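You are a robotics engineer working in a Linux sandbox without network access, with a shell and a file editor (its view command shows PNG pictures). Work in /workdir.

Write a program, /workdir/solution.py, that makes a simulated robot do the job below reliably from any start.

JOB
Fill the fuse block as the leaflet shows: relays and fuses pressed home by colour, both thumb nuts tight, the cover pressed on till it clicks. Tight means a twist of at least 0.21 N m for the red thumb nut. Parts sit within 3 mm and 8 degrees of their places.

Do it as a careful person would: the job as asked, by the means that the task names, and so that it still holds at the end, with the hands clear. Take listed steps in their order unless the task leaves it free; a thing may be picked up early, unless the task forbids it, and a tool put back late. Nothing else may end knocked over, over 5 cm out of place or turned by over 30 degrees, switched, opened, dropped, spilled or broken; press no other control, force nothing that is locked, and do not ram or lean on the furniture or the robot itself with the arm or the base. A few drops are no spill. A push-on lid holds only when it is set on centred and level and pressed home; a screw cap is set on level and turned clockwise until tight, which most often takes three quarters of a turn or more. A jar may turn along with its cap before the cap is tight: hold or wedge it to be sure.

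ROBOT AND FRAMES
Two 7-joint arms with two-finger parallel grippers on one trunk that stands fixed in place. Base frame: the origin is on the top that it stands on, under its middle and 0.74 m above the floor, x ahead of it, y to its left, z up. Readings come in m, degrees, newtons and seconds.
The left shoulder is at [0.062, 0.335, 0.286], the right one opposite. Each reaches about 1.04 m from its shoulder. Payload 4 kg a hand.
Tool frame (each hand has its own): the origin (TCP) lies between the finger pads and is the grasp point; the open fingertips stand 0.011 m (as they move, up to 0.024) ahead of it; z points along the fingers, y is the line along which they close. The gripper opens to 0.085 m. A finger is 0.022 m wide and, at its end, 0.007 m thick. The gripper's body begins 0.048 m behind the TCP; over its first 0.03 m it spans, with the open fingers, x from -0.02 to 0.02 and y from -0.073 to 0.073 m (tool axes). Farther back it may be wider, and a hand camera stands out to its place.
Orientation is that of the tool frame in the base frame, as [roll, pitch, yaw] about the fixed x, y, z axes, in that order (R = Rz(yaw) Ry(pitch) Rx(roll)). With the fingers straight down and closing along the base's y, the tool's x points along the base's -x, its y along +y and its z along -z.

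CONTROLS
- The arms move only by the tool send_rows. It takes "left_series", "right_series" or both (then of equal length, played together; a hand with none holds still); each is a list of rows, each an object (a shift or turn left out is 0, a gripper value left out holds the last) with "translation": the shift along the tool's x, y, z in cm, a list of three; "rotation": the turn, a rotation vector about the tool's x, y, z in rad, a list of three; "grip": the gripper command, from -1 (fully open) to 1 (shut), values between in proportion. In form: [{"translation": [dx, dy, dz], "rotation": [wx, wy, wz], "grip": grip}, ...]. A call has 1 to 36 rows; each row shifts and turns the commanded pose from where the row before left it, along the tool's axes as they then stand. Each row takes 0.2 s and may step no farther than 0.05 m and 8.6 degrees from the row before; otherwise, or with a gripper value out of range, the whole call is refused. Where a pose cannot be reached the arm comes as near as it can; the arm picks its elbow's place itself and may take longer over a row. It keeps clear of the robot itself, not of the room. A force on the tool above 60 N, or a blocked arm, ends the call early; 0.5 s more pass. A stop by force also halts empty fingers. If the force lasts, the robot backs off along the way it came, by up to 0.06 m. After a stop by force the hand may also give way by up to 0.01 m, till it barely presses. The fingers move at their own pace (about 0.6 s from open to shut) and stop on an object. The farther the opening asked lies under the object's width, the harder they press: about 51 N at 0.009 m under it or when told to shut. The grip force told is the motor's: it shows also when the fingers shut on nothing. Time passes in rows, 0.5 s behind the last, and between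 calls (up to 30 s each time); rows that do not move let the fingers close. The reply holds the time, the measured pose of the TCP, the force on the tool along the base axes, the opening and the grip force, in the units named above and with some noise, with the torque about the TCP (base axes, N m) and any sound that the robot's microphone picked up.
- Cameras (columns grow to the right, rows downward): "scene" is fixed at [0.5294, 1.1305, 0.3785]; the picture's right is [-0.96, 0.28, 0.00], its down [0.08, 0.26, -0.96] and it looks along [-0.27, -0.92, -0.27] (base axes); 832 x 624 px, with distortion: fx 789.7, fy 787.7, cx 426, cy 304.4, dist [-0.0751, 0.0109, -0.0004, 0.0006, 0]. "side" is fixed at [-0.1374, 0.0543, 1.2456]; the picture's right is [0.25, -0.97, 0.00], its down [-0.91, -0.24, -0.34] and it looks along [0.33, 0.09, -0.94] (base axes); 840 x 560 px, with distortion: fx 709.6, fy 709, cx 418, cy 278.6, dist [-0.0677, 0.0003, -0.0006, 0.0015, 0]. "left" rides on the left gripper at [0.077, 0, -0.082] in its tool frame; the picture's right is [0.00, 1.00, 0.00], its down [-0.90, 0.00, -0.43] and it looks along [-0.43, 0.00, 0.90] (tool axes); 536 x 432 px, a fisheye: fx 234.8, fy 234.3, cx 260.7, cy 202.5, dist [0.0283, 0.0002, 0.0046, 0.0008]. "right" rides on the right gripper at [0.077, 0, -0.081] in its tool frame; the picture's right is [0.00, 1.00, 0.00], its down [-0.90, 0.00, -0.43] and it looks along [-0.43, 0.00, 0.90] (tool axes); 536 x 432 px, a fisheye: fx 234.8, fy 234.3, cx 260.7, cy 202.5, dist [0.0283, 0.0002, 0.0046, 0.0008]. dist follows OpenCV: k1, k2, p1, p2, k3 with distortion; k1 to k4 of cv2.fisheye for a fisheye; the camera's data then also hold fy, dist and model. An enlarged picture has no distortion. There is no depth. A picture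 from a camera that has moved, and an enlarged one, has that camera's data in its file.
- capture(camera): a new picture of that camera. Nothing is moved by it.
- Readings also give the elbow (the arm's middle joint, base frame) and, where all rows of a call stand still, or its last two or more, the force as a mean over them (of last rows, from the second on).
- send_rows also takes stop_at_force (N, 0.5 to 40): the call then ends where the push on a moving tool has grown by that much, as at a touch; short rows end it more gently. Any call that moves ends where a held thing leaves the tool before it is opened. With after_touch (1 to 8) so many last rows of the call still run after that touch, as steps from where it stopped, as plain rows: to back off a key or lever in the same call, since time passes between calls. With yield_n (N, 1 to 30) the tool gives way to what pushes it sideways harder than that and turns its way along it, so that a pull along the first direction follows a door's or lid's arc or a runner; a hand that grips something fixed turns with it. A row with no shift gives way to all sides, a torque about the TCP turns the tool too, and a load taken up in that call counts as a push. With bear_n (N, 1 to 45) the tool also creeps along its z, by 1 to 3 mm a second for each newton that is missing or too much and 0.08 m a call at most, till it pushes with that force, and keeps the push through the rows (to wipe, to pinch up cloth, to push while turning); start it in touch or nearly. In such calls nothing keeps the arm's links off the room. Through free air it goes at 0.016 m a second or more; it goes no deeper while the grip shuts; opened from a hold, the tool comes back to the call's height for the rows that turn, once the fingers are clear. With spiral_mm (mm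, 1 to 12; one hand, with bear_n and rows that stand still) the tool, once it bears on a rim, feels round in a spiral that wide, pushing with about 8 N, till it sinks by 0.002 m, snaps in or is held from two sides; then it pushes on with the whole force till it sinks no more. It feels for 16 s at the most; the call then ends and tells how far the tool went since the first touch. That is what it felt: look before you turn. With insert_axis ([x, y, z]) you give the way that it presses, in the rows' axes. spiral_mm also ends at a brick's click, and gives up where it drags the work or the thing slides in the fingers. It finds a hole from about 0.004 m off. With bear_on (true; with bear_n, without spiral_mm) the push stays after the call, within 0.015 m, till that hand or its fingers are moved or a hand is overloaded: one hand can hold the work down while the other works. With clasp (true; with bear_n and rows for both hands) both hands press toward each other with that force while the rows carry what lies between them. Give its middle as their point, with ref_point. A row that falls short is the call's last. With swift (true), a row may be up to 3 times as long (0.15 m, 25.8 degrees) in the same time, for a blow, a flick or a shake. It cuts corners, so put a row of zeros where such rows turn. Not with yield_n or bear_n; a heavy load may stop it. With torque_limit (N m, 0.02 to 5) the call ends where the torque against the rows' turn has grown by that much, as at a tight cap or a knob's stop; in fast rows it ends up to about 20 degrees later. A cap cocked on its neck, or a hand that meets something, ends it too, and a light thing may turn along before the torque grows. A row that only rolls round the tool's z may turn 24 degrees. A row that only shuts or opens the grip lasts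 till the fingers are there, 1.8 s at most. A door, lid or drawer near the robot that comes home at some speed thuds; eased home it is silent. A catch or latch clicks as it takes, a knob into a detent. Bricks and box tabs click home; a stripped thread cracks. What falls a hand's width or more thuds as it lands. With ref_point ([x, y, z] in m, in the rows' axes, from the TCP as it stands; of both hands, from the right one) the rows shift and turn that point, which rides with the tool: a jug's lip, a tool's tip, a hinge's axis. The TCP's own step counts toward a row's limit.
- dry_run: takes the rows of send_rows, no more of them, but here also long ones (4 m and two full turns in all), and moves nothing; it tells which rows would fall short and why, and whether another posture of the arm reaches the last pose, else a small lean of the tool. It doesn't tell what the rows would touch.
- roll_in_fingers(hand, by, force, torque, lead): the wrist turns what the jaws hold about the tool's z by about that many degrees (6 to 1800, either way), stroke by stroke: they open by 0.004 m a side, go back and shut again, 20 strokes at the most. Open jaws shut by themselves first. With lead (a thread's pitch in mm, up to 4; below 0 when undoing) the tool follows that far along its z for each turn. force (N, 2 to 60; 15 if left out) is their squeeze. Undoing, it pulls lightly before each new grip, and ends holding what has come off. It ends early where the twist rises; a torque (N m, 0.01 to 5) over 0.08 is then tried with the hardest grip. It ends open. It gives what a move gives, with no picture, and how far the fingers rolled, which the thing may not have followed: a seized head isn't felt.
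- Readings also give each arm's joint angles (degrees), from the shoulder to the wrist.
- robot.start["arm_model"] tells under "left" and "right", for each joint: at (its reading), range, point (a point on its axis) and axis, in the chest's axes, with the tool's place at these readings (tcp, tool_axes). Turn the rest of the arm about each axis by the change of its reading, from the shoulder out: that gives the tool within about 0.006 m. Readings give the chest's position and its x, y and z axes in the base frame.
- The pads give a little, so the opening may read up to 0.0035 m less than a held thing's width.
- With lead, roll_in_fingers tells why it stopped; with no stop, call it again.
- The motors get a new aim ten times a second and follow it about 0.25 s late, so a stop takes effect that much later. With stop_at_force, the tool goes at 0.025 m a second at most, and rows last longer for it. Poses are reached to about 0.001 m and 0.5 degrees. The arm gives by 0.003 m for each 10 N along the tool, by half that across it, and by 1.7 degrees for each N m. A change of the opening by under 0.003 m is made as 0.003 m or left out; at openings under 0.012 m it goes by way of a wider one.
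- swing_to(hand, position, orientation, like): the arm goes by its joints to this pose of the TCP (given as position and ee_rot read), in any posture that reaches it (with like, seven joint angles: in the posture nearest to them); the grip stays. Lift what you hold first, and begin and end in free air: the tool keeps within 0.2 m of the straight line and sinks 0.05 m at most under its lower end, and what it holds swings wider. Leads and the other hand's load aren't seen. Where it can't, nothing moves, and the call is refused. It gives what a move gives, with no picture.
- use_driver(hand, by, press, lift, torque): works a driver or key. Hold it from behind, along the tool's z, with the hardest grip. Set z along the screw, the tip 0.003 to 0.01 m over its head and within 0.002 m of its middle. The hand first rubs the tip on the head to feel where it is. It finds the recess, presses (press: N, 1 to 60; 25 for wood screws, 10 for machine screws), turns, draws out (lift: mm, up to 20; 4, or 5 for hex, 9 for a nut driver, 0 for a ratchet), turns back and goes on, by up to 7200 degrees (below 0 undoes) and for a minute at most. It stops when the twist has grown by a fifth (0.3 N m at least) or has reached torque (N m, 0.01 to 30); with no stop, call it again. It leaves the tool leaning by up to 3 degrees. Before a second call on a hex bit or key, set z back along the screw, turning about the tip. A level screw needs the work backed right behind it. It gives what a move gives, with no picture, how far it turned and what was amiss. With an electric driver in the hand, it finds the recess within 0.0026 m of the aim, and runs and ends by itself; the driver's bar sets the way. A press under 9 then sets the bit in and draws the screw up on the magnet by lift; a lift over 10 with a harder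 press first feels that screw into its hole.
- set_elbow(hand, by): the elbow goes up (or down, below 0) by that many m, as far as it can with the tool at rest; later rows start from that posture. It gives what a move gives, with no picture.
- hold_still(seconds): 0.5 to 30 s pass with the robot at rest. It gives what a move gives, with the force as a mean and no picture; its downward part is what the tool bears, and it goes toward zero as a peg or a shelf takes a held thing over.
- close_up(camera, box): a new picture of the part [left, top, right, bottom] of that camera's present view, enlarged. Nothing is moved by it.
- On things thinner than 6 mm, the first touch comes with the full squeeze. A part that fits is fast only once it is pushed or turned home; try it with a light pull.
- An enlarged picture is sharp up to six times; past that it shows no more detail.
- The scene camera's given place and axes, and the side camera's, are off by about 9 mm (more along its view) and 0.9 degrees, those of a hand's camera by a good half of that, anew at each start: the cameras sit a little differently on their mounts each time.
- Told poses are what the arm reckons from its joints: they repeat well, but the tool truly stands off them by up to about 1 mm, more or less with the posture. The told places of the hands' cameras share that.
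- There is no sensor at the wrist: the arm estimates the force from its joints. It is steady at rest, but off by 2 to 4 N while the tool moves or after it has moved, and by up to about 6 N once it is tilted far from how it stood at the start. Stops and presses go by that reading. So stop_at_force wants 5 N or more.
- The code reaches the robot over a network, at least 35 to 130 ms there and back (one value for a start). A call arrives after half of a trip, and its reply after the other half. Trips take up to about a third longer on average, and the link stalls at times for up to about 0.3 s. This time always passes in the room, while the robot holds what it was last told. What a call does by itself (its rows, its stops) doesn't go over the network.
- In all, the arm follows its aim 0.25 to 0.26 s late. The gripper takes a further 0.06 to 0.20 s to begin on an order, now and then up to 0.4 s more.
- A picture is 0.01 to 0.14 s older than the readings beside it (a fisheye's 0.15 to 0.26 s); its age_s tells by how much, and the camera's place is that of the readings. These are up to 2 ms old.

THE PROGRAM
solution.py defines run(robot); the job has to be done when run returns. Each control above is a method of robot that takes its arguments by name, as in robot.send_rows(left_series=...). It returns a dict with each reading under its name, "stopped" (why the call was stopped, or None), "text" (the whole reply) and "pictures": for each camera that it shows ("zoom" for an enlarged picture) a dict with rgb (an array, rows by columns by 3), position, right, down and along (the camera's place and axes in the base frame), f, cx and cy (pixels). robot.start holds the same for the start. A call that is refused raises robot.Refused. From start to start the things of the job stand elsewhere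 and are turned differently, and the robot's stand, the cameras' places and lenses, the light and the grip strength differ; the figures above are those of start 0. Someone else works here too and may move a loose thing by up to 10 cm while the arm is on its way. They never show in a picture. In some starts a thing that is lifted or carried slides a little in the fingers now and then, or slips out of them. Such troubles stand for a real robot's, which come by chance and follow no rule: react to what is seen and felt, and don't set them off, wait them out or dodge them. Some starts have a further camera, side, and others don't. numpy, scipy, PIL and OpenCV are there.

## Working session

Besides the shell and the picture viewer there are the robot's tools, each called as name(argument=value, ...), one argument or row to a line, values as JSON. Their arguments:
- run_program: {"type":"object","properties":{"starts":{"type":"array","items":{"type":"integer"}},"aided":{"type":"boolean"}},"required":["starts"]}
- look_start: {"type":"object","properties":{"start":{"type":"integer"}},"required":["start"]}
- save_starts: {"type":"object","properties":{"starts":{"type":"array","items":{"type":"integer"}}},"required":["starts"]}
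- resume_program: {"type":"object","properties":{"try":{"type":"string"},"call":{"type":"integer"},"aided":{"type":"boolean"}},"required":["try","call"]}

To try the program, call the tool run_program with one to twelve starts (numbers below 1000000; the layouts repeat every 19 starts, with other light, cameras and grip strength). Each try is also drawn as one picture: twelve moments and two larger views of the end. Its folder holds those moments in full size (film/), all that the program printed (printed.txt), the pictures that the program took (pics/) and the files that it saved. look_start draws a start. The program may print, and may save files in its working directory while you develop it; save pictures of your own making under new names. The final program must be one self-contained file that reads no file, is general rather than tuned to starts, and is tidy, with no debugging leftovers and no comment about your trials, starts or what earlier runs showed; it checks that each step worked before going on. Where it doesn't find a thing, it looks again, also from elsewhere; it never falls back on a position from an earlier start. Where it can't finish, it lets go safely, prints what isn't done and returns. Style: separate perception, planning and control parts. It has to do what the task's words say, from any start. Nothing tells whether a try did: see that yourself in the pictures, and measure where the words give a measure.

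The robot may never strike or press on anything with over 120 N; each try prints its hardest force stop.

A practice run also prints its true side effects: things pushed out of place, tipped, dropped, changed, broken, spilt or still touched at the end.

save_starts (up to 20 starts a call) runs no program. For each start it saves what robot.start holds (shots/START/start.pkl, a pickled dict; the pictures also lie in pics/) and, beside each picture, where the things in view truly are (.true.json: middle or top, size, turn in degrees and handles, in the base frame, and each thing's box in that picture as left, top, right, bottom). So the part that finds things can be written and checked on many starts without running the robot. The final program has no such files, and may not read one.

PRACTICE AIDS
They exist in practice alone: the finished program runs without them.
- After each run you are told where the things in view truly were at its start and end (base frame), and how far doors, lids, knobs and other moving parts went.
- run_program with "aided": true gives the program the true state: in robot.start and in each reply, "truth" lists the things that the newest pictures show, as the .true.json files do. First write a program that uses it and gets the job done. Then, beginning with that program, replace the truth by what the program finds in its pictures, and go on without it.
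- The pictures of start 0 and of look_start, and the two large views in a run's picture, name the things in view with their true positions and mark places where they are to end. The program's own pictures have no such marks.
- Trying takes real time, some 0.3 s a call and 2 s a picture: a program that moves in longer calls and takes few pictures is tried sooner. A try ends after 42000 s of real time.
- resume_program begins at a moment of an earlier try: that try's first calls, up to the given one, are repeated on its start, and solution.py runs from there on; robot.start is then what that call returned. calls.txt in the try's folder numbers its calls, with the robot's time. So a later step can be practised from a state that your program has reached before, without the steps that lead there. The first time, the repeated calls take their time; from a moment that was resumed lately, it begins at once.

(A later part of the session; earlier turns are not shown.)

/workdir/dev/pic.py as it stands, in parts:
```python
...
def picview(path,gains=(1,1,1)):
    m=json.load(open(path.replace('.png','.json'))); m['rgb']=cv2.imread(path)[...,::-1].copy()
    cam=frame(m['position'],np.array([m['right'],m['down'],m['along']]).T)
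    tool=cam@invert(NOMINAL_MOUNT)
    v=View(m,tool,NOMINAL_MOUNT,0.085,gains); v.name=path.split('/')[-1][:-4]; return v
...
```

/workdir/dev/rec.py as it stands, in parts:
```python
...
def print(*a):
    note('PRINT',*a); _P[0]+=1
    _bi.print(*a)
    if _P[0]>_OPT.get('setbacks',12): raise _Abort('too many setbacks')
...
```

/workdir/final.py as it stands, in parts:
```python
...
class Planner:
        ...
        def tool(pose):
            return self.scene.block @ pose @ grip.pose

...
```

run_program(
  starts=[218,219,220,221,222,223,224,225,226,227,228,229],
)

```text
start 218: the program ran to its end; ended at 1947 s after 839 calls; force stops 0; side effects: none; picture: runs/063_start218/film.png
truly, at the start (base frame, m): main fuse middle [0.202, -0.174, 0.028], turned -85.0 degrees; black plug-in relay middle [0.464, -0.072, 0.014], turned 99.0 degrees; grey plug-in relay middle [0.359, 0.023, 0.014], turned -167.0 degrees; green plug-in relay middle [0.375, -0.137, 0.014], turned 111.0 degrees; black plug-in relay middle [0.289, -0.268, 0.014], turned -137.0 degrees; grey plug-in relay middle [0.292, -0.055, 0.014], turned -158.0 degrees; orange maxi fuse middle [0.186, -0.075, 0.023], turned -85.0 degrees; blue maxi fuse middle [0.332, 0.09, 0.004], turned -21.0 degrees; green maxi fuse middle [0.189, -0.117, 0.023], turned -85.0 degrees; red maxi fuse middle [0.182, -0.034, 0.023], turned -85.0 degrees; red blade fuse middle [0.13, -0.079, 0.021], turned -85.0 degrees; blue blade fuse middle [0.199, 0.086, 0.002], turned 24.0 degrees; beige blade fuse middle [0.135, -0.137, 0.021], turned -85.0 degrees; yellow blade fuse middle [0.125, -0.022, 0.021], turned -85.0 degrees; blue blade fuse middle [0.132, -0.108, 0.021], turned -85.0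 degrees; green blade fuse middle [0.127, -0.05, 0.021], turned -85.0 degrees
truly, at the end (base frame, m): main fuse middle [0.177, 0.159, 0.045], turned -90.0 degrees; black plug-in relay middle [0.258, 0.336, 0.056], turned -90.0 degrees; grey plug-in relay middle [0.259, 0.288, 0.055], turned -90.0 degrees; green plug-in relay middle [0.258, 0.24, 0.056], turned -90.0 degrees; black plug-in relay middle [0.258, 0.192, 0.056], turned -90.0 degrees; grey plug-in relay middle [0.259, 0.144, 0.055], turned -90.0 degrees; orange maxi fuse middle [0.2, 0.343, 0.054], turned 90.0 degrees; blue maxi fuse middle [0.2, 0.304, 0.054], turned 90.0 degrees; green maxi fuse middle [0.2, 0.265, 0.054], turned 90.0 degrees; red maxi fuse middle [0.2, 0.226, 0.054], turned -90.0 degrees; red blade fuse middle [0.163, 0.349, 0.046], turned 90.0 degrees; blue blade fuse middle [0.163, 0.245, 0.047], turned -90.0 degrees; beige blade fuse middle [0.163, 0.297, 0.046], turned 90.0 degrees; yellow blade fuse middle [0.163, 0.271, 0.047], turned -90.0 degrees; blue blade fuse middle [0.163, 0.323, 0.046], turned 90.0 degrees; green blade fuse middle [0.163, 0.219, 0.046], turned -90.0 degrees
black relay (START): the part is not where it seemed to be
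The fuse block is filled and covered.

start 219: the program ran to its end; ended at 1947 s after 795 calls; force stops 0; side effects: none; picture: runs/063_start219/film.png
truly, at the start (base frame, m): main fuse middle [0.345, -0.176, 0.028], turned -95.0 degrees; black plug-in relay middle [0.402, -0.097, 0.025], turned -95.0 degrees; grey plug-in relay middle [0.426, 0.09, 0.014], turned -61.0 degrees; green plug-in relay middle [0.398, -0.144, 0.025], turned -95.0 degrees; black plug-in relay middle [0.394, -0.192, 0.025], turned -95.0 degrees; grey plug-in relay middle [0.406, -0.049, 0.025], turned -95.0 degrees; orange maxi fuse middle [0.345, -0.076, 0.023], turned -95.0 degrees; blue maxi fuse middle [0.222, 0.209, 0.004], turned -167.0 degrees; green maxi fuse middle [0.342, -0.118, 0.023], turned -95.0 degrees; red maxi fuse middle [0.349, -0.034, 0.023], turned -95.0 degrees; red blade fuse middle [0.13, 0.004, 0.002], turned -43.0 degrees; blue blade fuse middle [0.172, 0.094, 0.002], turned 169.0 degrees; beige blade fuse middle [0.105, -0.052, 0.002], turned 160.0 degrees; yellow blade fuse middle [0.141, 0.214, 0.002], turned 6.0 degrees; blue blade fuse middle [0.287, -0.099, 0.021], turned -95.0 degrees; green blade fuse middle [0.164, -0.052, 0.002], turned 163.0 degrees
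truly, at the end (base frame, m): main fuse middle [0.277, 0.159, 0.045], turned -90.0 degrees; black plug-in relay middle [0.359, 0.336, 0.055], turned -90.0 degrees; grey plug-in relay middle [0.359, 0.144, 0.055], turned -89.0 degrees; green plug-in relay middle [0.359, 0.24, 0.055], turned -90.0 degrees; black plug-in relay middle [0.359, 0.192, 0.055], turned -90.0 degrees; grey plug-in relay middle [0.359, 0.288, 0.055], turned -90.0 degrees; orange maxi fuse middle [0.3, 0.343, 0.054], turned 90.0 degrees; blue maxi fuse middle [0.3, 0.304, 0.054], turned 90.0 degrees; green maxi fuse middle [0.3, 0.265, 0.054], turned -90.0 degrees; red maxi fuse middle [0.3, 0.226, 0.054], turned -90.0 degrees; red blade fuse middle [0.263, 0.349, 0.046], turned 90.0 degrees; blue blade fuse middle [0.263, 0.245, 0.046], turned 90.0 degrees; beige blade fuse middle [0.263, 0.297, 0.046], turned 90.0 degrees; yellow blade fuse middle [0.263, 0.271, 0.046], turned 90.0 degrees; blue blade fuse middle [0.263, 0.323, 0.046], turned -90.0 degrees; green blade fuse middle [0.263, 0.219, 0.046], turned 90.0 degrees
The fuse block is filled and covered.

start 220: the program ran to its end; ended at 1762 s after 813 calls; force stops 0; side effects: none; picture: runs/063_start220/film.png
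truly, at the start (base frame, m): main fuse middle [0.348, -0.204, 0.028], turned -103.0 degrees; black plug-in relay middle [0.415, -0.133, 0.025], turned -103.0 degrees; grey plug-in relay middle [0.44, 0.018, 0.014], turned 76.0 degrees; green plug-in relay middle [0.405, -0.18, 0.025], turned -103.0 degrees; black plug-in relay middle [0.394, -0.227, 0.025], turned -103.0 degrees; grey plug-in relay middle [0.426, -0.086, 0.025], turned -103.0 degrees; orange maxi fuse middle [0.362, -0.105, 0.023], turned -103.0 degrees; blue maxi fuse middle [0.38, -0.023, 0.023], turned -103.0 degrees; green maxi fuse middle [0.353, -0.146, 0.023], turned -103.0 degrees; red maxi fuse middle [0.371, -0.064, 0.023], turned -103.0 degrees; red blade fuse middle [0.308, -0.091, 0.021], turned -103.0 degrees; blue blade fuse middle [0.175, 0.066, 0.002], turned 64.0 degrees; beige blade fuse middle [0.079, -0.096, 0.002], turned -22.0 degrees; yellow blade fuse middle [0.316, 0.094, 0.002], turned 88.0 degrees; blue blade fuse middle [0.301, -0.12, 0.021], turned -103.0 degrees; green blade fuse middle [0.172, -0.018, 0.002], turned -34.0 degrees
truly, at the end (base frame, m): main fuse middle [0.277, 0.159, 0.045], turned -90.0 degrees; black plug-in relay middle [0.359, 0.336, 0.055], turned -90.0 degrees; grey plug-in relay middle [0.359, 0.144, 0.056], turned -90.0 degrees; green plug-in relay middle [0.359, 0.24, 0.055], turned -91.0 degrees; black plug-in relay middle [0.359, 0.192, 0.055], turned -90.0 degrees; grey plug-in relay middle [0.359, 0.288, 0.055], turned -90.0 degrees; orange maxi fuse middle [0.3, 0.343, 0.054], turned 90.0 degrees; blue maxi fuse middle [0.3, 0.304, 0.054], turned -90.0 degrees; green maxi fuse middle [0.3, 0.265, 0.054], turned -90.0 degrees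; red maxi fuse middle [0.3, 0.226, 0.054], turned -90.0 degrees; red blade fuse middle [0.263, 0.349, 0.046], turned -90.0 degrees; blue blade fuse middle [0.263, 0.245, 0.047], turned -90.0 degrees; beige blade fuse middle [0.263, 0.297, 0.046], turned 90.0 degrees; yellow blade fuse middle [0.263, 0.271, 0.046], turned 90.0 degrees; blue blade fuse middle [0.263, 0.323, 0.046], turned -90.0 degrees; green blade fuse middle [0.263, 0.219, 0.046], turned 90.0 degrees
blue blade fuse (15 A): the blue blade fuse is not home
blue blade fuse (15 A): the right hand did not get hold of the blue blade fuse
The fuse block is filled and covered.

start 221: the program ran to its end; ended at 1721 s after 749 calls; force stops 0; side effects: none; picture: runs/063_start221/film.png
truly, at the start (base frame, m): main fuse middle [0.333, -0.156, 0.028], turned -90.0 degrees; black plug-in relay middle [0.383, -0.072, 0.025], turned -90.0 degrees; grey plug-in relay middle [0.447, 0.037, 0.014], turned -147.0 degrees; green plug-in relay middle [0.383, -0.12, 0.025], turned -90.0 degrees; black plug-in relay middle [0.383, -0.168, 0.025], turned -90.0 degrees; grey plug-in relay middle [0.383, -0.024, 0.025], turned -90.0 degrees; orange maxi fuse middle [0.325, -0.056, 0.023], turned -90.0 degrees; blue maxi fuse middle [0.325, 0.028, 0.023], turned -90.0 degrees; green maxi fuse middle [0.325, -0.098, 0.023], turned -90.0 degrees; red maxi fuse middle [0.325, -0.014, 0.023], turned -90.0 degrees; red blade fuse middle [0.175, 0.065, 0.002], turned 168.0 degrees; blue blade fuse middle [0.196, 0.203, 0.002], turned 85.0 degrees; beige blade fuse middle [0.1, 0.008, 0.002], turned 75.0 degrees; yellow blade fuse middle [0.224, 0.156, 0.002], turned 15.0 degrees; blue blade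 fuse middle [0.176, 0.015, 0.002], turned -159.0 degrees; green blade fuse middle [0.269, -0.026, 0.021], turned -90.0 degrees
truly, at the end (base frame, m): main fuse middle [0.277, 0.159, 0.045], turned -90.0 degrees; black plug-in relay middle [0.359, 0.336, 0.055], turned -90.0 degrees; grey plug-in relay middle [0.359, 0.144, 0.055], turned -90.0 degrees; green plug-in relay middle [0.359, 0.24, 0.055], turned -90.0 degrees; black plug-in relay middle [0.359, 0.192, 0.055], turned -90.0 degrees; grey plug-in relay middle [0.359, 0.288, 0.056], turned -90.0 degrees; orange maxi fuse middle [0.3, 0.343, 0.054], turned -90.0 degrees; blue maxi fuse middle [0.3, 0.304, 0.054], turned -90.0 degrees; green maxi fuse middle [0.3, 0.265, 0.054], turned -90.0 degrees; red maxi fuse middle [0.3, 0.226, 0.054], turned -90.0 degrees; red blade fuse middle [0.263, 0.349, 0.047], turned 90.0 degrees; blue blade fuse middle [0.263, 0.245, 0.046], turned 90.0 degrees; beige blade fuse middle [0.263, 0.297, 0.046], turned 90.0 degrees; yellow blade fuse middle [0.263, 0.271, 0.046], turned 90.0 degrees; blue blade fuse middle [0.263, 0.323, 0.046], turned 90.0 degrees; green blade fuse middle [0.263, 0.219, 0.046], turned -90.0 degrees
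green relay (FAN): the green relay has slipped out of the left hand
blue blade fuse (15 A): the blue blade fuse is no longer where it was
The fuse block is filled and covered.

start 222: the program ran to its end; ended at 2085 s after 854 calls; force stops 0; side effects: none; picture: runs/063_start222/film.png
truly, at the start (base frame, m): main fuse middle [0.333, -0.456, 0.028], turned -90.0 degrees; black plug-in relay middle [0.383, -0.372, 0.025], turned -90.0 degrees; grey plug-in relay middle [0.442, -0.263, 0.014], turned 61.0 degrees; green plug-in relay middle [0.383, -0.42, 0.025], turned -90.0 degrees; black plug-in relay middle [0.469, -0.547, 0.014], turned 25.0 degrees; grey plug-in relay middle [0.383, -0.324, 0.025], turned -90.0 degrees; orange maxi fuse middle [0.325, -0.356, 0.023], turned -90.0 degrees; blue maxi fuse middle [0.325, -0.272, 0.023], turned -90.0 degrees; green maxi fuse middle [0.325, -0.398, 0.023], turned -90.0 degrees; red maxi fuse middle [0.325, -0.314, 0.023], turned -90.0 degrees; red blade fuse middle [0.135, -0.297, 0.002], turned -164.0 degrees; blue blade fuse middle [0.165, -0.185, 0.002], turned 44.0 degrees; beige blade fuse middle [0.269, -0.413, 0.021], turned -90.0 degrees; yellow blade fuse middle [0.219, -0.269, 0.002], turned 60.0 degrees; blue blade fuse middle [0.19, -0.409, 0.002], turned 112.0 degrees; green blade fuse middle [0.129, -0.246, 0.002], turned 28.0 degrees
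truly, at the end (base frame, m): main fuse middle [0.277, -0.141, 0.045], turned -90.0 degrees; black plug-in relay middle [0.359, 0.036, 0.055], turned -90.0 degrees; grey plug-in relay middle [0.359, -0.156, 0.055], turned -90.0 degrees; green plug-in relay middle [0.359, -0.06, 0.055], turned -90.0 degrees; black plug-in relay middle [0.359, -0.108, 0.055], turned -90.0 degrees; grey plug-in relay middle [0.359, -0.012, 0.055], turned -90.0 degrees; orange maxi fuse middle [0.3, 0.043, 0.054], turned -90.0 degrees; blue maxi fuse middle [0.3, 0.004, 0.054], turned -90.0 degrees; green maxi fuse middle [0.3, -0.035, 0.054], turned 90.0 degrees; red maxi fuse middle [0.3, -0.074, 0.054], turned -90.0 degrees; red blade fuse middle [0.263, 0.049, 0.046], turned 90.0 degrees; blue blade fuse middle [0.263, 0.023, 0.047], turned 90.0 degrees; beige blade fuse middle [0.263, -0.003, 0.046], turned 90.0 degrees; yellow blade fuse middle [0.263, -0.029, 0.046], turned 90.0 degrees; blue blade fuse middle [0.263, -0.055, 0.046], turned 90.0 degrees; green blade fuse middle [0.263, -0.081, 0.046], turned 90.0 degrees
blue blade fuse (15 A): the part is not where it seemed to be
The fuse block is filled and covered.

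start 223: the program ran to its end; ended at 2352 s after 971 calls; force stops 0; side effects: none; picture: runs/063_start223/film.png
truly, at the start (base frame, m): main fuse middle [0.333, -0.156, 0.028], turned -90.0 degrees; black plug-in relay middle [0.383, -0.072, 0.025], turned -90.0 degrees; grey plug-in relay middle [0.476, -0.036, 0.014], turned 162.0 degrees; green plug-in relay middle [0.383, -0.12, 0.025], turned -90.0 degrees; black plug-in relay middle [0.311, -0.241, 0.014], turned 24.0 degrees; grey plug-in relay middle [0.383, -0.024, 0.025], turned -90.0 degrees; orange maxi fuse middle [0.325, -0.056, 0.023], turned -90.0 degrees; blue maxi fuse middle [0.348, 0.082, 0.004], turned -77.0 degrees; green maxi fuse middle [0.325, -0.098, 0.023], turned -90.0 degrees; red maxi fuse middle [0.325, -0.014, 0.023], turned -90.0 degrees; red blade fuse middle [0.15, 0.065, 0.002], turned -156.0 degrees; blue blade fuse middle [0.118, 0.185, 0.002], turned 9.0 degrees; beige blade fuse middle [0.269, -0.113, 0.021], turned -90.0 degrees; yellow blade fuse middle [0.211, 0.09, 0.002], turned -25.0 degrees; blue blade fuse middle [0.099, 0.027, 0.002], turned 31.0 degrees; green blade fuse middle [0.269, -0.026, 0.021], turned -90.0 degrees
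truly, at the end (base frame, m): main fuse middle [0.277, 0.159, 0.045], turned -90.0 degrees; black plug-in relay middle [0.359, 0.336, 0.055], turned -90.0 degrees; grey plug-in relay middle [0.359, 0.144, 0.055], turned -91.0 degrees; green plug-in relay middle [0.359, 0.24, 0.055], turned -90.0 degrees; black plug-in relay middle [0.359, 0.192, 0.055], turned -90.0 degrees; grey plug-in relay middle [0.359, 0.288, 0.055], turned -90.0 degrees; orange maxi fuse middle [0.3, 0.343, 0.054], turned 90.0 degrees; blue maxi fuse middle [0.3, 0.304, 0.054], turned 90.0 degrees; green maxi fuse middle [0.3, 0.265, 0.054], turned -90.0 degrees; red maxi fuse middle [0.3, 0.226, 0.054], turned -90.0 degrees; red blade fuse middle [0.263, 0.349, 0.046], turned 90.0 degrees; blue blade fuse middle [0.263, 0.323, 0.047], turned -90.0 degrees; beige blade fuse middle [0.263, 0.297, 0.046], turned -90.0 degrees; yellow blade fuse middle [0.263, 0.271, 0.046], turned 90.0 degrees; blue blade fuse middle [0.263, 0.245, 0.046], turned 90.0 degrees; green blade fuse middle [0.263, 0.219, 0.046], turned -90.0 degrees
black relay (START): the black relay has slipped out of the left hand
black relay (START): no such part is to be seen
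The fuse block is filled and covered.

start 224: the program ran to its end; ended at 2065 s after 881 calls; force stops 1, the hardest at 67 N; side effects: none; picture: runs/063_start224/film.png
truly, at the start (base frame, m): main fuse middle [0.333, -0.556, 0.028], turned -90.0 degrees; black plug-in relay middle [0.442, -0.468, 0.014], turned -111.0 degrees; grey plug-in relay middle [0.478, -0.377, 0.014], turned 17.0 degrees; green plug-in relay middle [0.383, -0.52, 0.025], turned -90.0 degrees; black plug-in relay middle [0.383, -0.568, 0.025], turned -90.0 degrees; grey plug-in relay middle [0.383, -0.424, 0.025], turned -90.0 degrees; orange maxi fuse middle [0.325, -0.456, 0.023], turned -90.0 degrees; blue maxi fuse middle [0.328, -0.317, 0.004], turned -161.0 degrees; green maxi fuse middle [0.325, -0.498, 0.023], turned -90.0 degrees; red maxi fuse middle [0.325, -0.414, 0.023], turned -90.0 degrees; red blade fuse middle [0.269, -0.455, 0.021], turned -90.0 degrees; blue blade fuse middle [0.169, -0.311, 0.002], turned 129.0 degrees; beige blade fuse middle [0.269, -0.513, 0.021], turned -90.0 degrees; yellow blade fuse middle [0.224, -0.306, 0.002], turned -106.0 degrees; blue blade fuse middle [0.117, -0.411, 0.002], turned -21.0 degrees; green blade fuse middle [0.269, -0.426, 0.021], turned -90.0 degrees
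truly, at the end (base frame, m): main fuse middle [0.277, -0.241, 0.045], turned 90.0 degrees; black plug-in relay middle [0.359, -0.208, 0.055], turned -90.0 degrees; grey plug-in relay middle [0.359, -0.256, 0.055], turned -90.0 degrees; green plug-in relay middle [0.359, -0.16, 0.055], turned -90.0 degrees; black plug-in relay middle [0.359, -0.064, 0.055], turned -90.0 degrees; grey plug-in relay middle [0.359, -0.112, 0.055], turned -90.0 degrees; orange maxi fuse middle [0.3, -0.057, 0.054], turned -90.0 degrees; blue maxi fuse middle [0.3, -0.096, 0.054], turned 90.0 degrees; green maxi fuse middle [0.3, -0.135, 0.054], turned -90.0 degrees; red maxi fuse middle [0.3, -0.174, 0.054], turned 90.0 degrees; red blade fuse middle [0.263, -0.051, 0.046], turned 90.0 degrees; blue blade fuse middle [0.263, -0.077, 0.046], turned 90.0 degrees; beige blade fuse middle [0.263, -0.103, 0.046], turned 90.0 degrees; yellow blade fuse middle [0.263, -0.129, 0.046], turned 90.0 degrees; blue blade fuse middle [0.263, -0.155, 0.046], turned -90.0 degrees; green blade fuse middle [0.263, -0.181, 0.046], turned 90.0 degrees
blue blade fuse (15 A): the right hand did not get through: stopped in row 3 (right hand): the force on the tool passed its limit at 67 N (the readings are from after the stop); the commanded pose is now the measured one
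blue blade fuse (15 A): the part is not where it seemed to be
black cover (top): the right hand did not get hold of the black cover
The fuse block is filled and covered.

start 225: the program ran to its end; ended at 1661 s after 750 calls; force stops 0; side effects: none; picture: runs/063_start225/film.png
truly, at the start (base frame, m): main fuse middle [0.349, -0.175, 0.028], turned -88.0 degrees; black plug-in relay middle [0.396, -0.09, 0.025], turned -88.0 degrees; grey plug-in relay middle [0.219, 0.104, 0.014], turned -169.0 degrees; green plug-in relay middle [0.397, -0.137, 0.025], turned -88.0 degrees; black plug-in relay middle [0.399, -0.185, 0.025], turned -88.0 degrees; grey plug-in relay middle [0.394, -0.042, 0.025], turned -88.0 degrees; orange maxi fuse middle [0.337, -0.076, 0.023], turned -88.0 degrees; blue maxi fuse middle [0.209, 0.173, 0.004], turned -146.0 degrees; green maxi fuse middle [0.339, -0.118, 0.023], turned -88.0 degrees; red maxi fuse middle [0.335, -0.034, 0.023], turned -88.0 degrees; red blade fuse middle [0.288, 0.082, 0.002], turned -65.0 degrees; blue blade fuse middle [0.143, -0.012, 0.002], turned -5.0 degrees; beige blade fuse middle [0.152, -0.119, 0.002], turned -163.0 degrees; yellow blade fuse middle [0.167, 0.084, 0.002], turned 127.0 degrees; blue blade fuse middle [0.103, 0.086, 0.002], turned -81.0 degrees; green blade fuse middle [0.28, -0.048, 0.021], turned -88.0 degrees
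truly, at the end (base frame, m): main fuse middle [0.277, 0.159, 0.045], turned -90.0 degrees; black plug-in relay middle [0.359, 0.336, 0.055], turned -90.0 degrees; grey plug-in relay middle [0.359, 0.144, 0.055], turned -89.0 degrees; green plug-in relay middle [0.359, 0.24, 0.055], turned -90.0 degrees; black plug-in relay middle [0.359, 0.192, 0.055], turned -90.0 degrees; grey plug-in relay middle [0.359, 0.288, 0.055], turned -90.0 degrees; orange maxi fuse middle [0.3, 0.343, 0.054], turned -90.0 degrees; blue maxi fuse middle [0.3, 0.304, 0.054], turned 90.0 degrees; green maxi fuse middle [0.3, 0.265, 0.054], turned -90.0 degrees; red maxi fuse middle [0.3, 0.226, 0.054], turned -90.0 degrees; red blade fuse middle [0.263, 0.349, 0.046], turned 90.0 degrees; blue blade fuse middle [0.263, 0.323, 0.046], turned 90.0 degrees; beige blade fuse middle [0.263, 0.297, 0.046], turned 90.0 degrees; yellow blade fuse middle [0.263, 0.271, 0.046], turned 90.0 degrees; blue blade fuse middle [0.263, 0.245, 0.046], turned 90.0 degrees; green blade fuse middle [0.263, 0.219, 0.047], turned -90.0 degrees
green blade fuse (30 A): the green blade fuse has slipped out of the right hand
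The fuse block is filled and covered.

start 226: the program ran to its end; ended at 1603 s after 715 calls; force stops 0; side effects: none; picture: runs/063_start226/film.png
truly, at the start (base frame, m): main fuse middle [0.333, -0.156, 0.028], turned -90.0 degrees; black plug-in relay middle [0.536, 0.019, 0.014], turned 65.0 degrees; grey plug-in relay middle [0.383, 0.024, 0.025], turned -90.0 degrees; green plug-in relay middle [0.483, -0.1, 0.014], turned -104.0 degrees; black plug-in relay middle [0.594, -0.06, 0.014], turned -64.0 degrees; grey plug-in relay middle [0.465, -0.028, 0.014], turned -5.0 degrees; orange maxi fuse middle [0.325, -0.056, 0.023], turned -90.0 degrees; blue maxi fuse middle [0.321, 0.079, 0.004], turned -108.0 degrees; green maxi fuse middle [0.325, -0.098, 0.023], turned -90.0 degrees; red maxi fuse middle [0.325, -0.014, 0.023], turned -90.0 degrees; red blade fuse middle [0.269, -0.055, 0.021], turned -90.0 degrees; blue blade fuse middle [0.109, 0.086, 0.002], turned -161.0 degrees; beige blade fuse middle [0.269, -0.113, 0.021], turned -90.0 degrees; yellow blade fuse middle [0.269, 0.003, 0.021], turned -90.0 degrees; blue blade fuse middle [0.269, -0.084, 0.021], turned -90.0 degrees; green blade fuse middle [0.269, -0.026, 0.021], turned -90.0 degrees
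truly, at the end (base frame, m): main fuse middle [0.277, 0.159, 0.045], turned -90.0 degrees; black plug-in relay middle [0.359, 0.192, 0.055], turned -90.0 degrees; grey plug-in relay middle [0.359, 0.288, 0.055], turned -90.0 degrees; green plug-in relay middle [0.359, 0.24, 0.055], turned -90.0 degrees; black plug-in relay middle [0.359, 0.336, 0.055], turned -90.0 degrees; grey plug-in relay middle [0.359, 0.144, 0.055], turned -90.0 degrees; orange maxi fuse middle [0.3, 0.343, 0.054], turned -90.0 degrees; blue maxi fuse middle [0.3, 0.304, 0.054], turned 90.0 degrees; green maxi fuse middle [0.3, 0.265, 0.054], turned -90.0 degrees; red maxi fuse middle [0.3, 0.226, 0.054], turned -90.0 degrees; red blade fuse middle [0.263, 0.349, 0.046], turned -90.0 degrees; blue blade fuse middle [0.263, 0.245, 0.046], turned 90.0 degrees; beige blade fuse middle [0.263, 0.297, 0.046], turned -90.0 degrees; yellow blade fuse middle [0.263, 0.271, 0.046], turned -90.0 degrees; blue blade fuse middle [0.263, 0.323, 0.046], turned -90.0 degrees; green blade fuse middle [0.263, 0.219, 0.046], turned -90.0 degrees
The fuse block is filled and covered.

start 227: the program ran to its end; ended at 1726 s after 748 calls; force stops 0; side effects: none; picture: runs/063_start227/film.png
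truly, at the start (base frame, m): main fuse middle [0.283, -0.156, 0.028], turned -90.0 degrees; black plug-in relay middle [0.499, -0.075, 0.014], turned 79.0 degrees; grey plug-in relay middle [0.416, 0.097, 0.014], turned 121.0 degrees; green plug-in relay middle [0.333, -0.12, 0.025], turned -90.0 degrees; black plug-in relay middle [0.437, -0.088, 0.014], turned 94.0 degrees; grey plug-in relay middle [0.409, -0.025, 0.014], turned -79.0 degrees; orange maxi fuse middle [0.275, -0.056, 0.023], turned -90.0 degrees; blue maxi fuse middle [0.275, 0.076, 0.004], turned -4.0 degrees; green maxi fuse middle [0.275, -0.098, 0.023], turned -90.0 degrees; red maxi fuse middle [0.275, -0.014, 0.023], turned -90.0 degrees; red blade fuse middle [0.219, -0.055, 0.021], turned -90.0 degrees; blue blade fuse middle [0.138, 0.182, 0.002], turned 65.0 degrees; beige blade fuse middle [0.219, -0.113, 0.021], turned -90.0 degrees; yellow blade fuse middle [0.134, -0.049, 0.002], turned 3.0 degrees; blue blade fuse middle [0.219, -0.084, 0.021], turned -90.0 degrees; green blade fuse middle [0.219, -0.026, 0.021], turned -90.0 degrees
truly, at the end (base frame, m): main fuse middle [0.227, 0.159, 0.045], turned -90.0 degrees; black plug-in relay middle [0.309, 0.192, 0.055], turned -90.0 degrees; grey plug-in relay middle [0.309, 0.288, 0.055], turned -90.0 degrees; green plug-in relay middle [0.309, 0.24, 0.055], turned -90.0 degrees; black plug-in relay middle [0.309, 0.336, 0.055], turned -90.0 degrees; grey plug-in relay middle [0.309, 0.144, 0.055], turned -90.0 degrees; orange maxi fuse middle [0.25, 0.343, 0.054], turned -90.0 degrees; blue maxi fuse middle [0.25, 0.304, 0.054], turned 90.0 degrees; green maxi fuse middle [0.25, 0.265, 0.054], turned -90.0 degrees; red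 maxi fuse middle [0.25, 0.226, 0.054], turned -90.0 degrees; red blade fuse middle [0.213, 0.349, 0.046], turned -90.0 degrees; blue blade fuse middle [0.213, 0.245, 0.046], turned 90.0 degrees; beige blade fuse middle [0.213, 0.297, 0.046], turned 90.0 degrees; yellow blade fuse middle [0.213, 0.271, 0.046], turned 90.0 degrees; blue blade fuse middle [0.213, 0.323, 0.046], turned -90.0 degrees; green blade fuse middle [0.213, 0.219, 0.046], turned -90.0 degrees
The fuse block is filled and covered.

start 228: the program ran to its end; ended at 1671 s after 784 calls; force stops 0; side effects: none; picture: runs/063_start228/film.png
truly, at the start (base frame, m): main fuse middle [0.333, -0.206, 0.028], turned -90.0 degrees; black plug-in relay middle [0.383, -0.122, 0.025], turned -90.0 degrees; grey plug-in relay middle [0.434, 0.095, 0.014], turned -30.0 degrees; green plug-in relay middle [0.383, -0.17, 0.025], turned -90.0 degrees; black plug-in relay middle [0.419, -0.257, 0.017], turned -5.0 degrees; grey plug-in relay middle [0.383, -0.074, 0.025], turned -90.0 degrees; orange maxi fuse middle [0.325, -0.106, 0.023], turned -90.0 degrees; blue maxi fuse middle [0.325, -0.022, 0.023], turned -90.0 degrees; green maxi fuse middle [0.325, -0.148, 0.023], turned -90.0 degrees; red maxi fuse middle [0.325, -0.064, 0.023], turned -90.0 degrees; red blade fuse middle [0.207, -0.046, 0.002], turned -175.0 degrees; blue blade fuse middle [0.16, 0.002, 0.002], turned -151.0 degrees; beige blade fuse middle [0.129, -0.184, 0.002], turned 120.0 degrees; yellow blade fuse middle [0.132, 0.126, 0.002], turned 179.0 degrees; blue blade fuse middle [0.099, -0.113, 0.002], turned -117.0 degrees; green blade fuse middle [0.205, -0.124, 0.002], turned 143.0 degrees
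truly, at the end (base frame, m): main fuse middle [0.277, 0.108, 0.045], turned -90.0 degrees; black plug-in relay middle [0.359, 0.286, 0.055], turned -90.0 degrees; grey plug-in relay middle [0.359, 0.094, 0.055], turned -90.0 degrees; green plug-in relay middle [0.359, 0.19, 0.055], turned -90.0 degrees; black plug-in relay middle [0.359, 0.142, 0.055], turned -90.0 degrees; grey plug-in relay middle [0.359, 0.238, 0.055], turned -90.0 degrees; orange maxi fuse middle [0.3, 0.293, 0.054], turned -90.0 degrees; blue maxi fuse middle [0.3, 0.254, 0.054], turned -90.0 degrees; green maxi fuse middle [0.3, 0.215, 0.054], turned -90.0 degrees; red maxi fuse middle [0.3, 0.176, 0.054], turned -90.0 degrees; red blade fuse middle [0.263, 0.299, 0.046], turned 90.0 degrees; blue blade fuse middle [0.263, 0.273, 0.046], turned 90.0 degrees; beige blade fuse middle [0.263, 0.247, 0.046], turned 90.0 degrees; yellow blade fuse middle [0.263, 0.221, 0.046], turned 90.0 degrees; blue blade fuse middle [0.263, 0.195, 0.046], turned 90.0 degrees; green blade fuse middle [0.263, 0.169, 0.046], turned 90.0 degrees
The fuse block is filled and covered.

start 229: the program ran to its end; ended at 1657 s after 755 calls; force stops 0; side effects: none; picture: runs/063_start229/film.png
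truly, at the start (base frame, m): main fuse middle [0.352, -0.202, 0.028], turned -89.0 degrees; black plug-in relay middle [0.4, -0.118, 0.025], turned -89.0 degrees; grey plug-in relay middle [0.398, -0.022, 0.025], turned -89.0 degrees; green plug-in relay middle [0.401, -0.166, 0.025], turned -89.0 degrees; black plug-in relay middle [0.402, -0.214, 0.025], turned -89.0 degrees; grey plug-in relay middle [0.399, -0.07, 0.025], turned -89.0 degrees; orange maxi fuse middle [0.342, -0.103, 0.023], turned -89.0 degrees; blue maxi fuse middle [0.34, -0.019, 0.023], turned -89.0 degrees; green maxi fuse middle [0.343, -0.145, 0.023], turned -89.0 degrees; red maxi fuse middle [0.341, -0.061, 0.023], turned -89.0 degrees; red blade fuse middle [0.112, -0.057, 0.002], turned -159.0 degrees; blue blade fuse middle [0.189, 0.123, 0.002], turned 91.0 degrees; beige blade fuse middle [0.083, -0.129, 0.002], turned 154.0 degrees; yellow blade fuse middle [0.138, 0.133, 0.002], turned -146.0 degrees; blue blade fuse middle [0.286, -0.132, 0.021], turned -89.0 degrees; green blade fuse middle [0.354, 0.097, 0.002], turned -8.0 degrees
truly, at the end (base frame, m): main fuse middle [0.277, 0.159, 0.045], turned -90.0 degrees; black plug-in relay middle [0.359, 0.336, 0.055], turned -90.0 degrees; grey plug-in relay middle [0.359, 0.144, 0.055], turned -90.0 degrees; green plug-in relay middle [0.359, 0.24, 0.056], turned -90.0 degrees; black plug-in relay middle [0.359, 0.192, 0.055], turned -90.0 degrees; grey plug-in relay middle [0.359, 0.288, 0.055], turned -90.0 degrees; orange maxi fuse middle [0.3, 0.343, 0.054], turned 90.0 degrees; blue maxi fuse middle [0.3, 0.304, 0.054], turned -90.0 degrees; green maxi fuse middle [0.3, 0.265, 0.054], turned -90.0 degrees; red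 maxi fuse middle [0.3, 0.226, 0.054], turned -90.0 degrees; red blade fuse middle [0.263, 0.349, 0.046], turned 90.0 degrees; blue blade fuse middle [0.263, 0.245, 0.046], turned 90.0 degrees; beige blade fuse middle [0.263, 0.297, 0.046], turned 90.0 degrees; yellow blade fuse middle [0.263, 0.271, 0.046], turned 90.0 degrees; blue blade fuse middle [0.263, 0.323, 0.046], turned -90.0 degrees; green blade fuse middle [0.263, 0.219, 0.046], turned 90.0 degrees
grey relay (FUEL): the grey relay has slipped out of the left hand
The fuse block is filled and covered.
```

```bash
cd /workdir; md5sum solution.py; cat dev/ends.py; ./py dev/ends.py 063
```

```text
f751191b1ecc526b9224e9ee6e276503  solution.py
from dv import *
import sys,re
runs=sorted(glob.glob(f'runs/{sys.argv[1]}_start*')); ims=[]; lab=[]; nuts=[]; nl=[]
for run in runs:
    Z=sorted(glob.glob(run+'/pics/*_zoom.png'),key=lambda p:int(p.split('/')[-1].split('_')[0])); num=lambda p:int(p.split('/')[-1].split('_')[0])
    ims.append(cv2.imread(Z[-1])[...,::-1]); lab.append(run[-3:]+' last')
    calls=[l.split() for l in open(run+'/calls.txt') if l[0].isdigit()]
    rolls=[int(c[0]) for c in calls if c[-1]=='roll_in_fingers']; looks=[int(c[0]) for c in calls if c[-1] in('close_up','capture')]
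    k=next(i for i,n in enumerate(looks) if n>rolls[-1])
    zs=[int(c[0]) for c in calls if c[-1]=='close_up']; j=next(i for i,n in enumerate(zs) if n>rolls[-1])
    nuts.append(cv2.imread(Z[j])[...,::-1]); nl.append(f'{run[-3:]} rolls {len(rolls)}')
sheet(ims,4,'/tmp/ends.png',330,lab); sheet(nuts,4,'/tmp/nuts.png',330,nl)
```

```bash
cd /workdir && cat dev/pic.py | head -30; grep -n -i "stop\|force" runs/063_start224/calls.txt | head; ls runs/063_start224/pics | wc -l; ls runs/063_start224/pics | sed -n '1,6p'; tail -3 runs/063_start224/calls.txt
```

```text
import json,glob,cv2,numpy as np
from dv import *
def picview(path,gains=(1,1,1)):
    m=json.load(open(path.replace('.png','.json'))); m['rgb']=cv2.imread(path)[...,::-1].copy()
    cam=frame(m['position'],np.array([m['right'],m['down'],m['along']]).T)
    tool=cam@invert(NOMINAL_MOUNT)
    v=View(m,tool,NOMINAL_MOUNT,0.085,gains); v.name=path.split('/')[-1][:-4]; return v
def showing(run,point,after=0):
    out=[]
    for p in sorted(glob.glob(f'runs/{run}/pics/*_zoom.png'),key=lambda p:int(p.split('/')[-1].split('_')[0])):
        if int(p.split('/')[-1].split('_')[0])<after: continue
        v=picview(p)
        if v.holds(v.project(point),0) and (np.array(point)-v.eye)@v.camera[:3,2]>0: out.append(v)
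    return out
336
000_left.json
000_left.png
000_right.json
000_right.png
000_scene.json
000_scene.png
877 2055.8 s swing_to
878 2060.4 s swing_to
879 2064.9 s swing_to
```

View /tmp/ends.png

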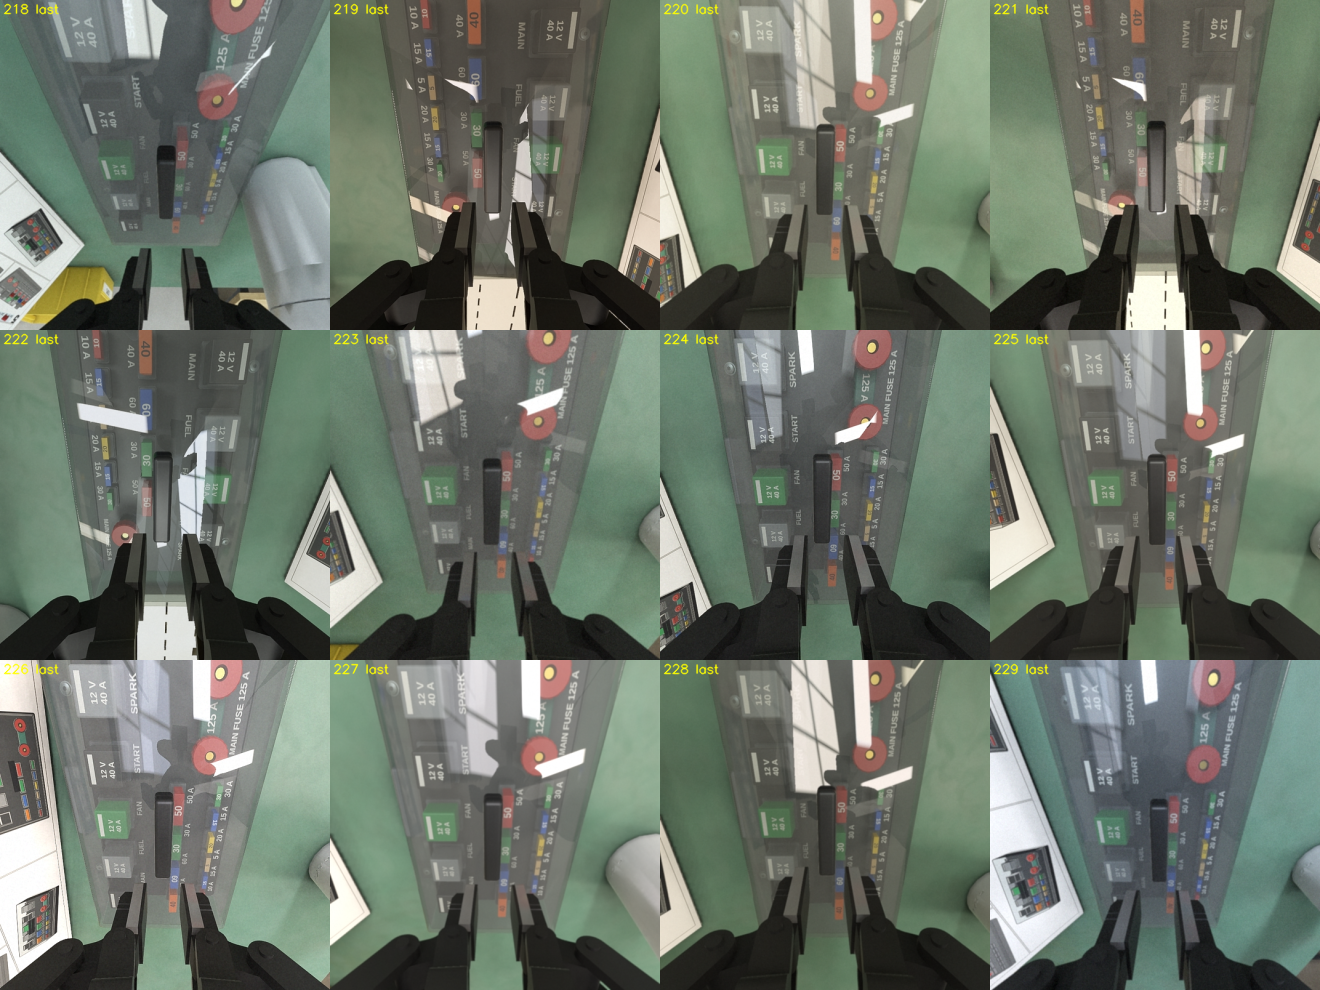

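View /tmp/nuts.png

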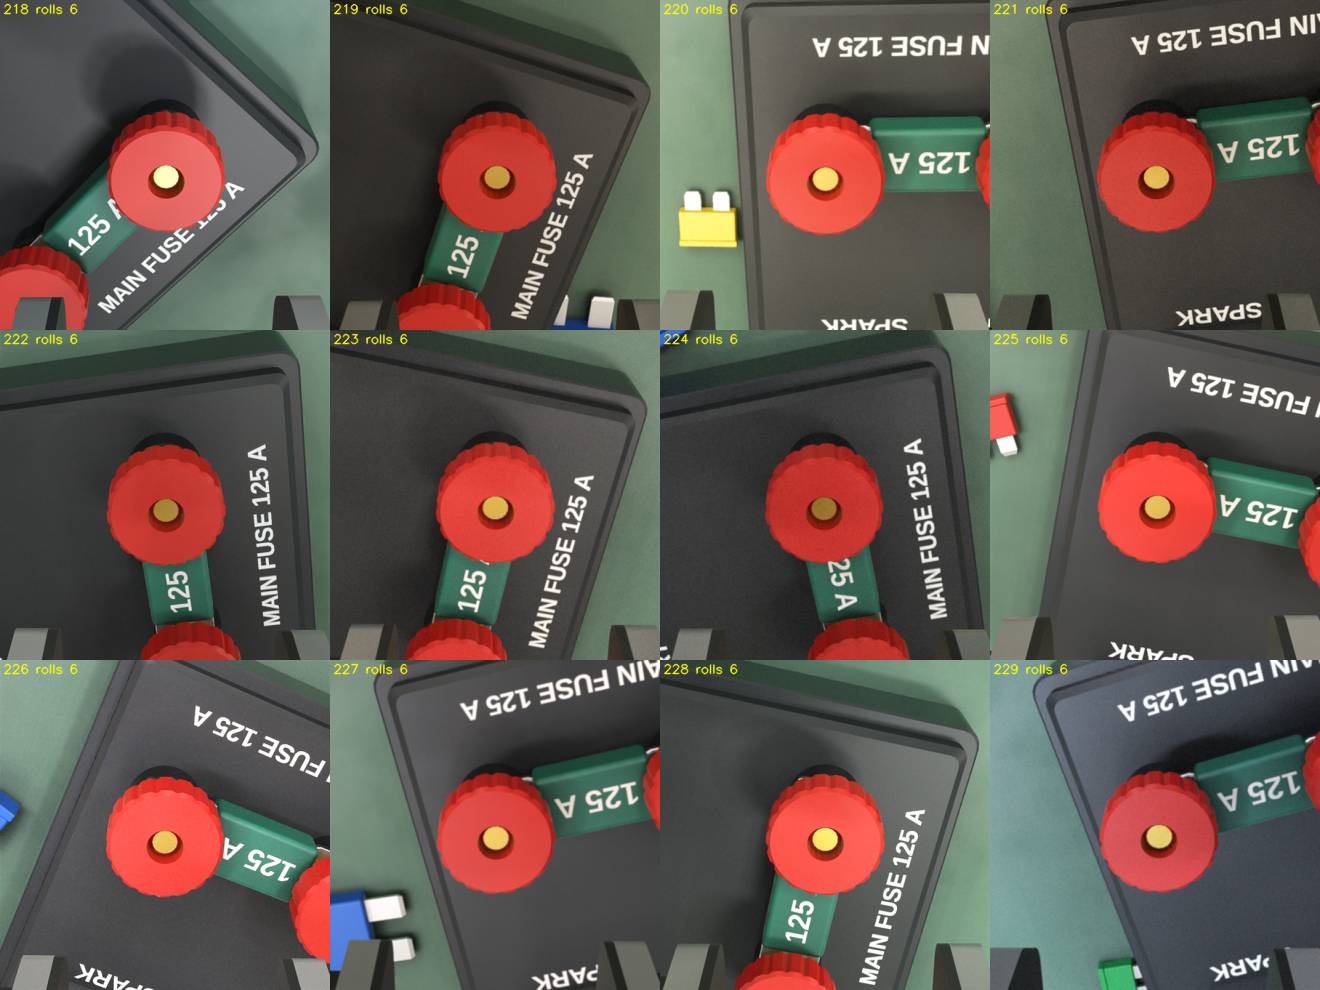

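View /workdir/runs/063_start224/film.png

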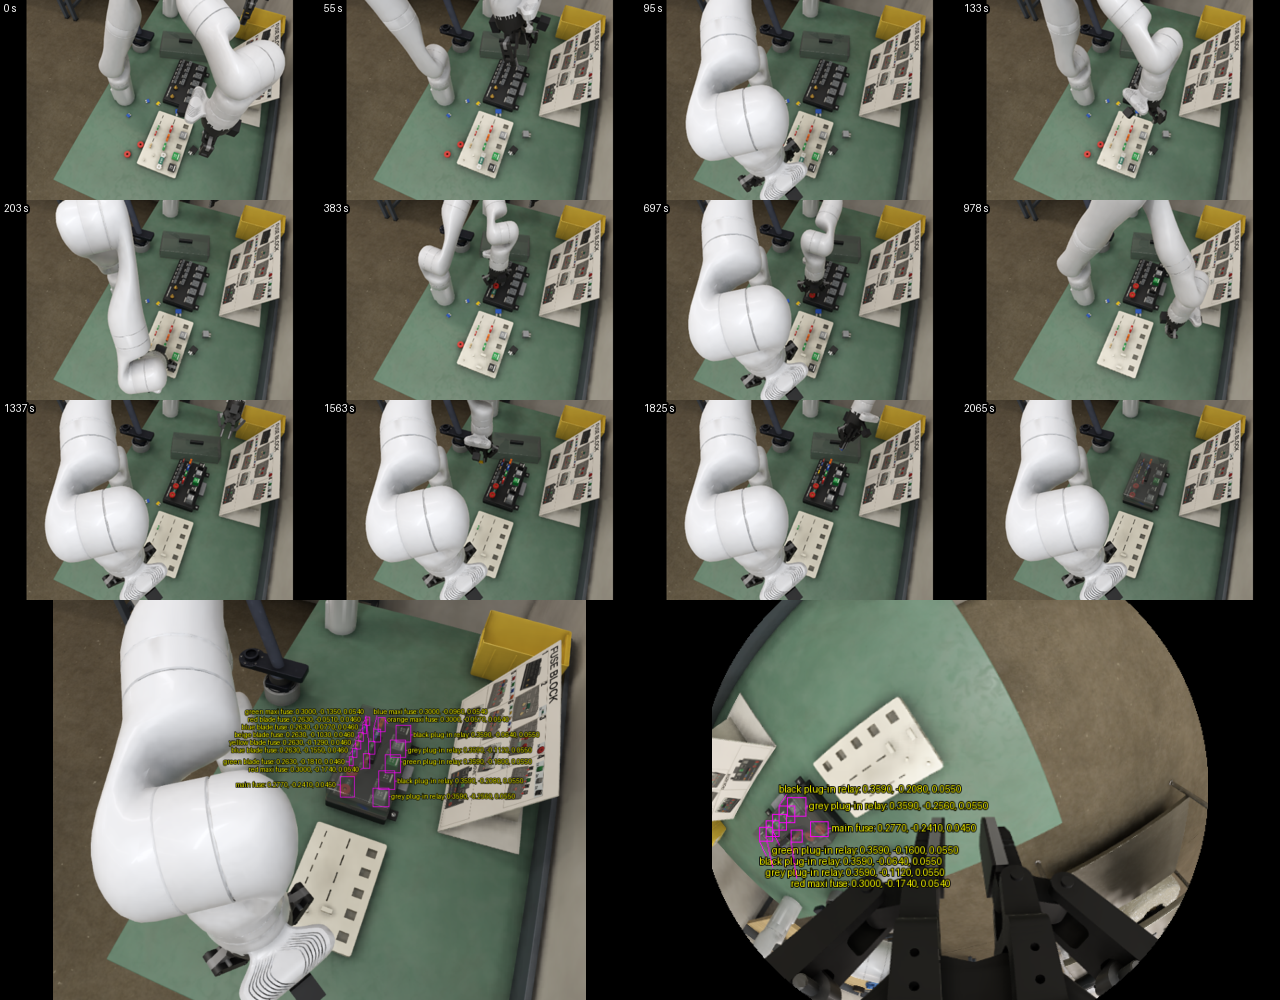

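```bash
cd /workdir && cat > /tmp/s224.py <<'E'
from dev.pic import *
run='runs/063_start224'
calls=[l.split() for l in open(run+'/calls.txt') if l[0].isdigit()]
Z=sorted(glob.glob(run+'/pics/*_zoom.png'),key=lambda p:int(p.split('/')[-1].split('_')[0]))
zs=[c for c in calls if c[-1]=='close_up']
print(len(Z),len(zs))
for p,c in zip(Z,zs):
    if 1230<float(c[1])<1480:
        v=picview(p); print(v.name,'call',c[0],c[1],'tool',v.tool[:3,3].round(3),'z',v.tool[:3,2].round(2))
E
./py /tmp/s224.py; head -3 runs/063_start224/calls.txt
```

```text
148 148
503_zoom call 459 1242.3 tool [ 0.3  -0.17  0.11] z [ 0.   -0.17 -0.98]
514_zoom call 470 1257.1 tool [ 0.3  -0.17  0.15] z [-0.   -0.17 -0.98]
518_zoom call 474 1266.2 tool [ 0.27 -0.46  0.12] z [ 0.    0.17 -0.98]
521_zoom call 476 1268.5 tool [ 0.27 -0.46  0.07] z [ 0.    0.17 -0.98]
529_zoom call 484 1282.6 tool [ 0.26 -0.05  0.09] z [ 0.   -0.18 -0.98]
543_zoom call 498 1299.6 tool [ 0.26 -0.05  0.14] z [ 0.   -0.19 -0.98]
551_zoom call 505 1343.6 tool [ 0.18 -0.3   0.1 ] z [-0.2  -0.16 -0.97]
553_zoom call 507 1345.9 tool [ 0.18 -0.3   0.05] z [-0.2  -0.16 -0.97]
563_zoom call 517 1366.8 tool [ 0.19 -0.1   0.1 ] z [-0.13  0.23 -0.96]
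567_zoom call 521 1373.9 tool [ 0.17 -0.07  0.1 ] z [-0. -0. -1.]
569_zoom call 523 1376.3 tool [ 0.17 -0.07  0.05] z [-0. -0. -1.]
579_zoom call 533 1400.9 tool [0.42 0.02 0.14] z [-0.   -0.71 -0.71]
580_zoom call 534 1401.0 tool [ 0.42 -0.07  0.2 ] z [ 0.    0.7  -0.71]
582_zoom call 536 1403.0 tool [0.42 0.02 0.14] z [-0.   -0.71 -0.71]
583_zoom call 537 1403.1 tool [ 0.42 -0.04  0.17] z [-0.01  0.69 -0.72]
593_zoom call 546 1418.3 tool [ 0.26 -0.08  0.09] z [-0.  0. -1.]
608_zoom call 561 1437.2 tool [ 0.26 -0.08  0.14] z [ 0.01  0.   -1.  ]
612_zoom call 565 1447.2 tool [ 0.27 -0.52  0.12] z [-0.    0.17 -0.99]
614_zoom call 567 1449.5 tool [ 0.27 -0.52  0.07] z [-0.    0.17 -0.98]
622_zoom call 575 1463.7 tool [ 0.26 -0.1   0.09] z [ 0.   -0.17 -0.99]
627_zoom call 580 1477.5 tool [ 0.42 -0.02  0.15] z [-0.    0.71 -0.71]
628_zoom call 581 1477.7 tool [0.42 0.04 0.18] z [ 0.   -0.71 -0.71]
1 0.8 s send_rows
2 11.0 s swing_to
3 12.0 s send_rows
```

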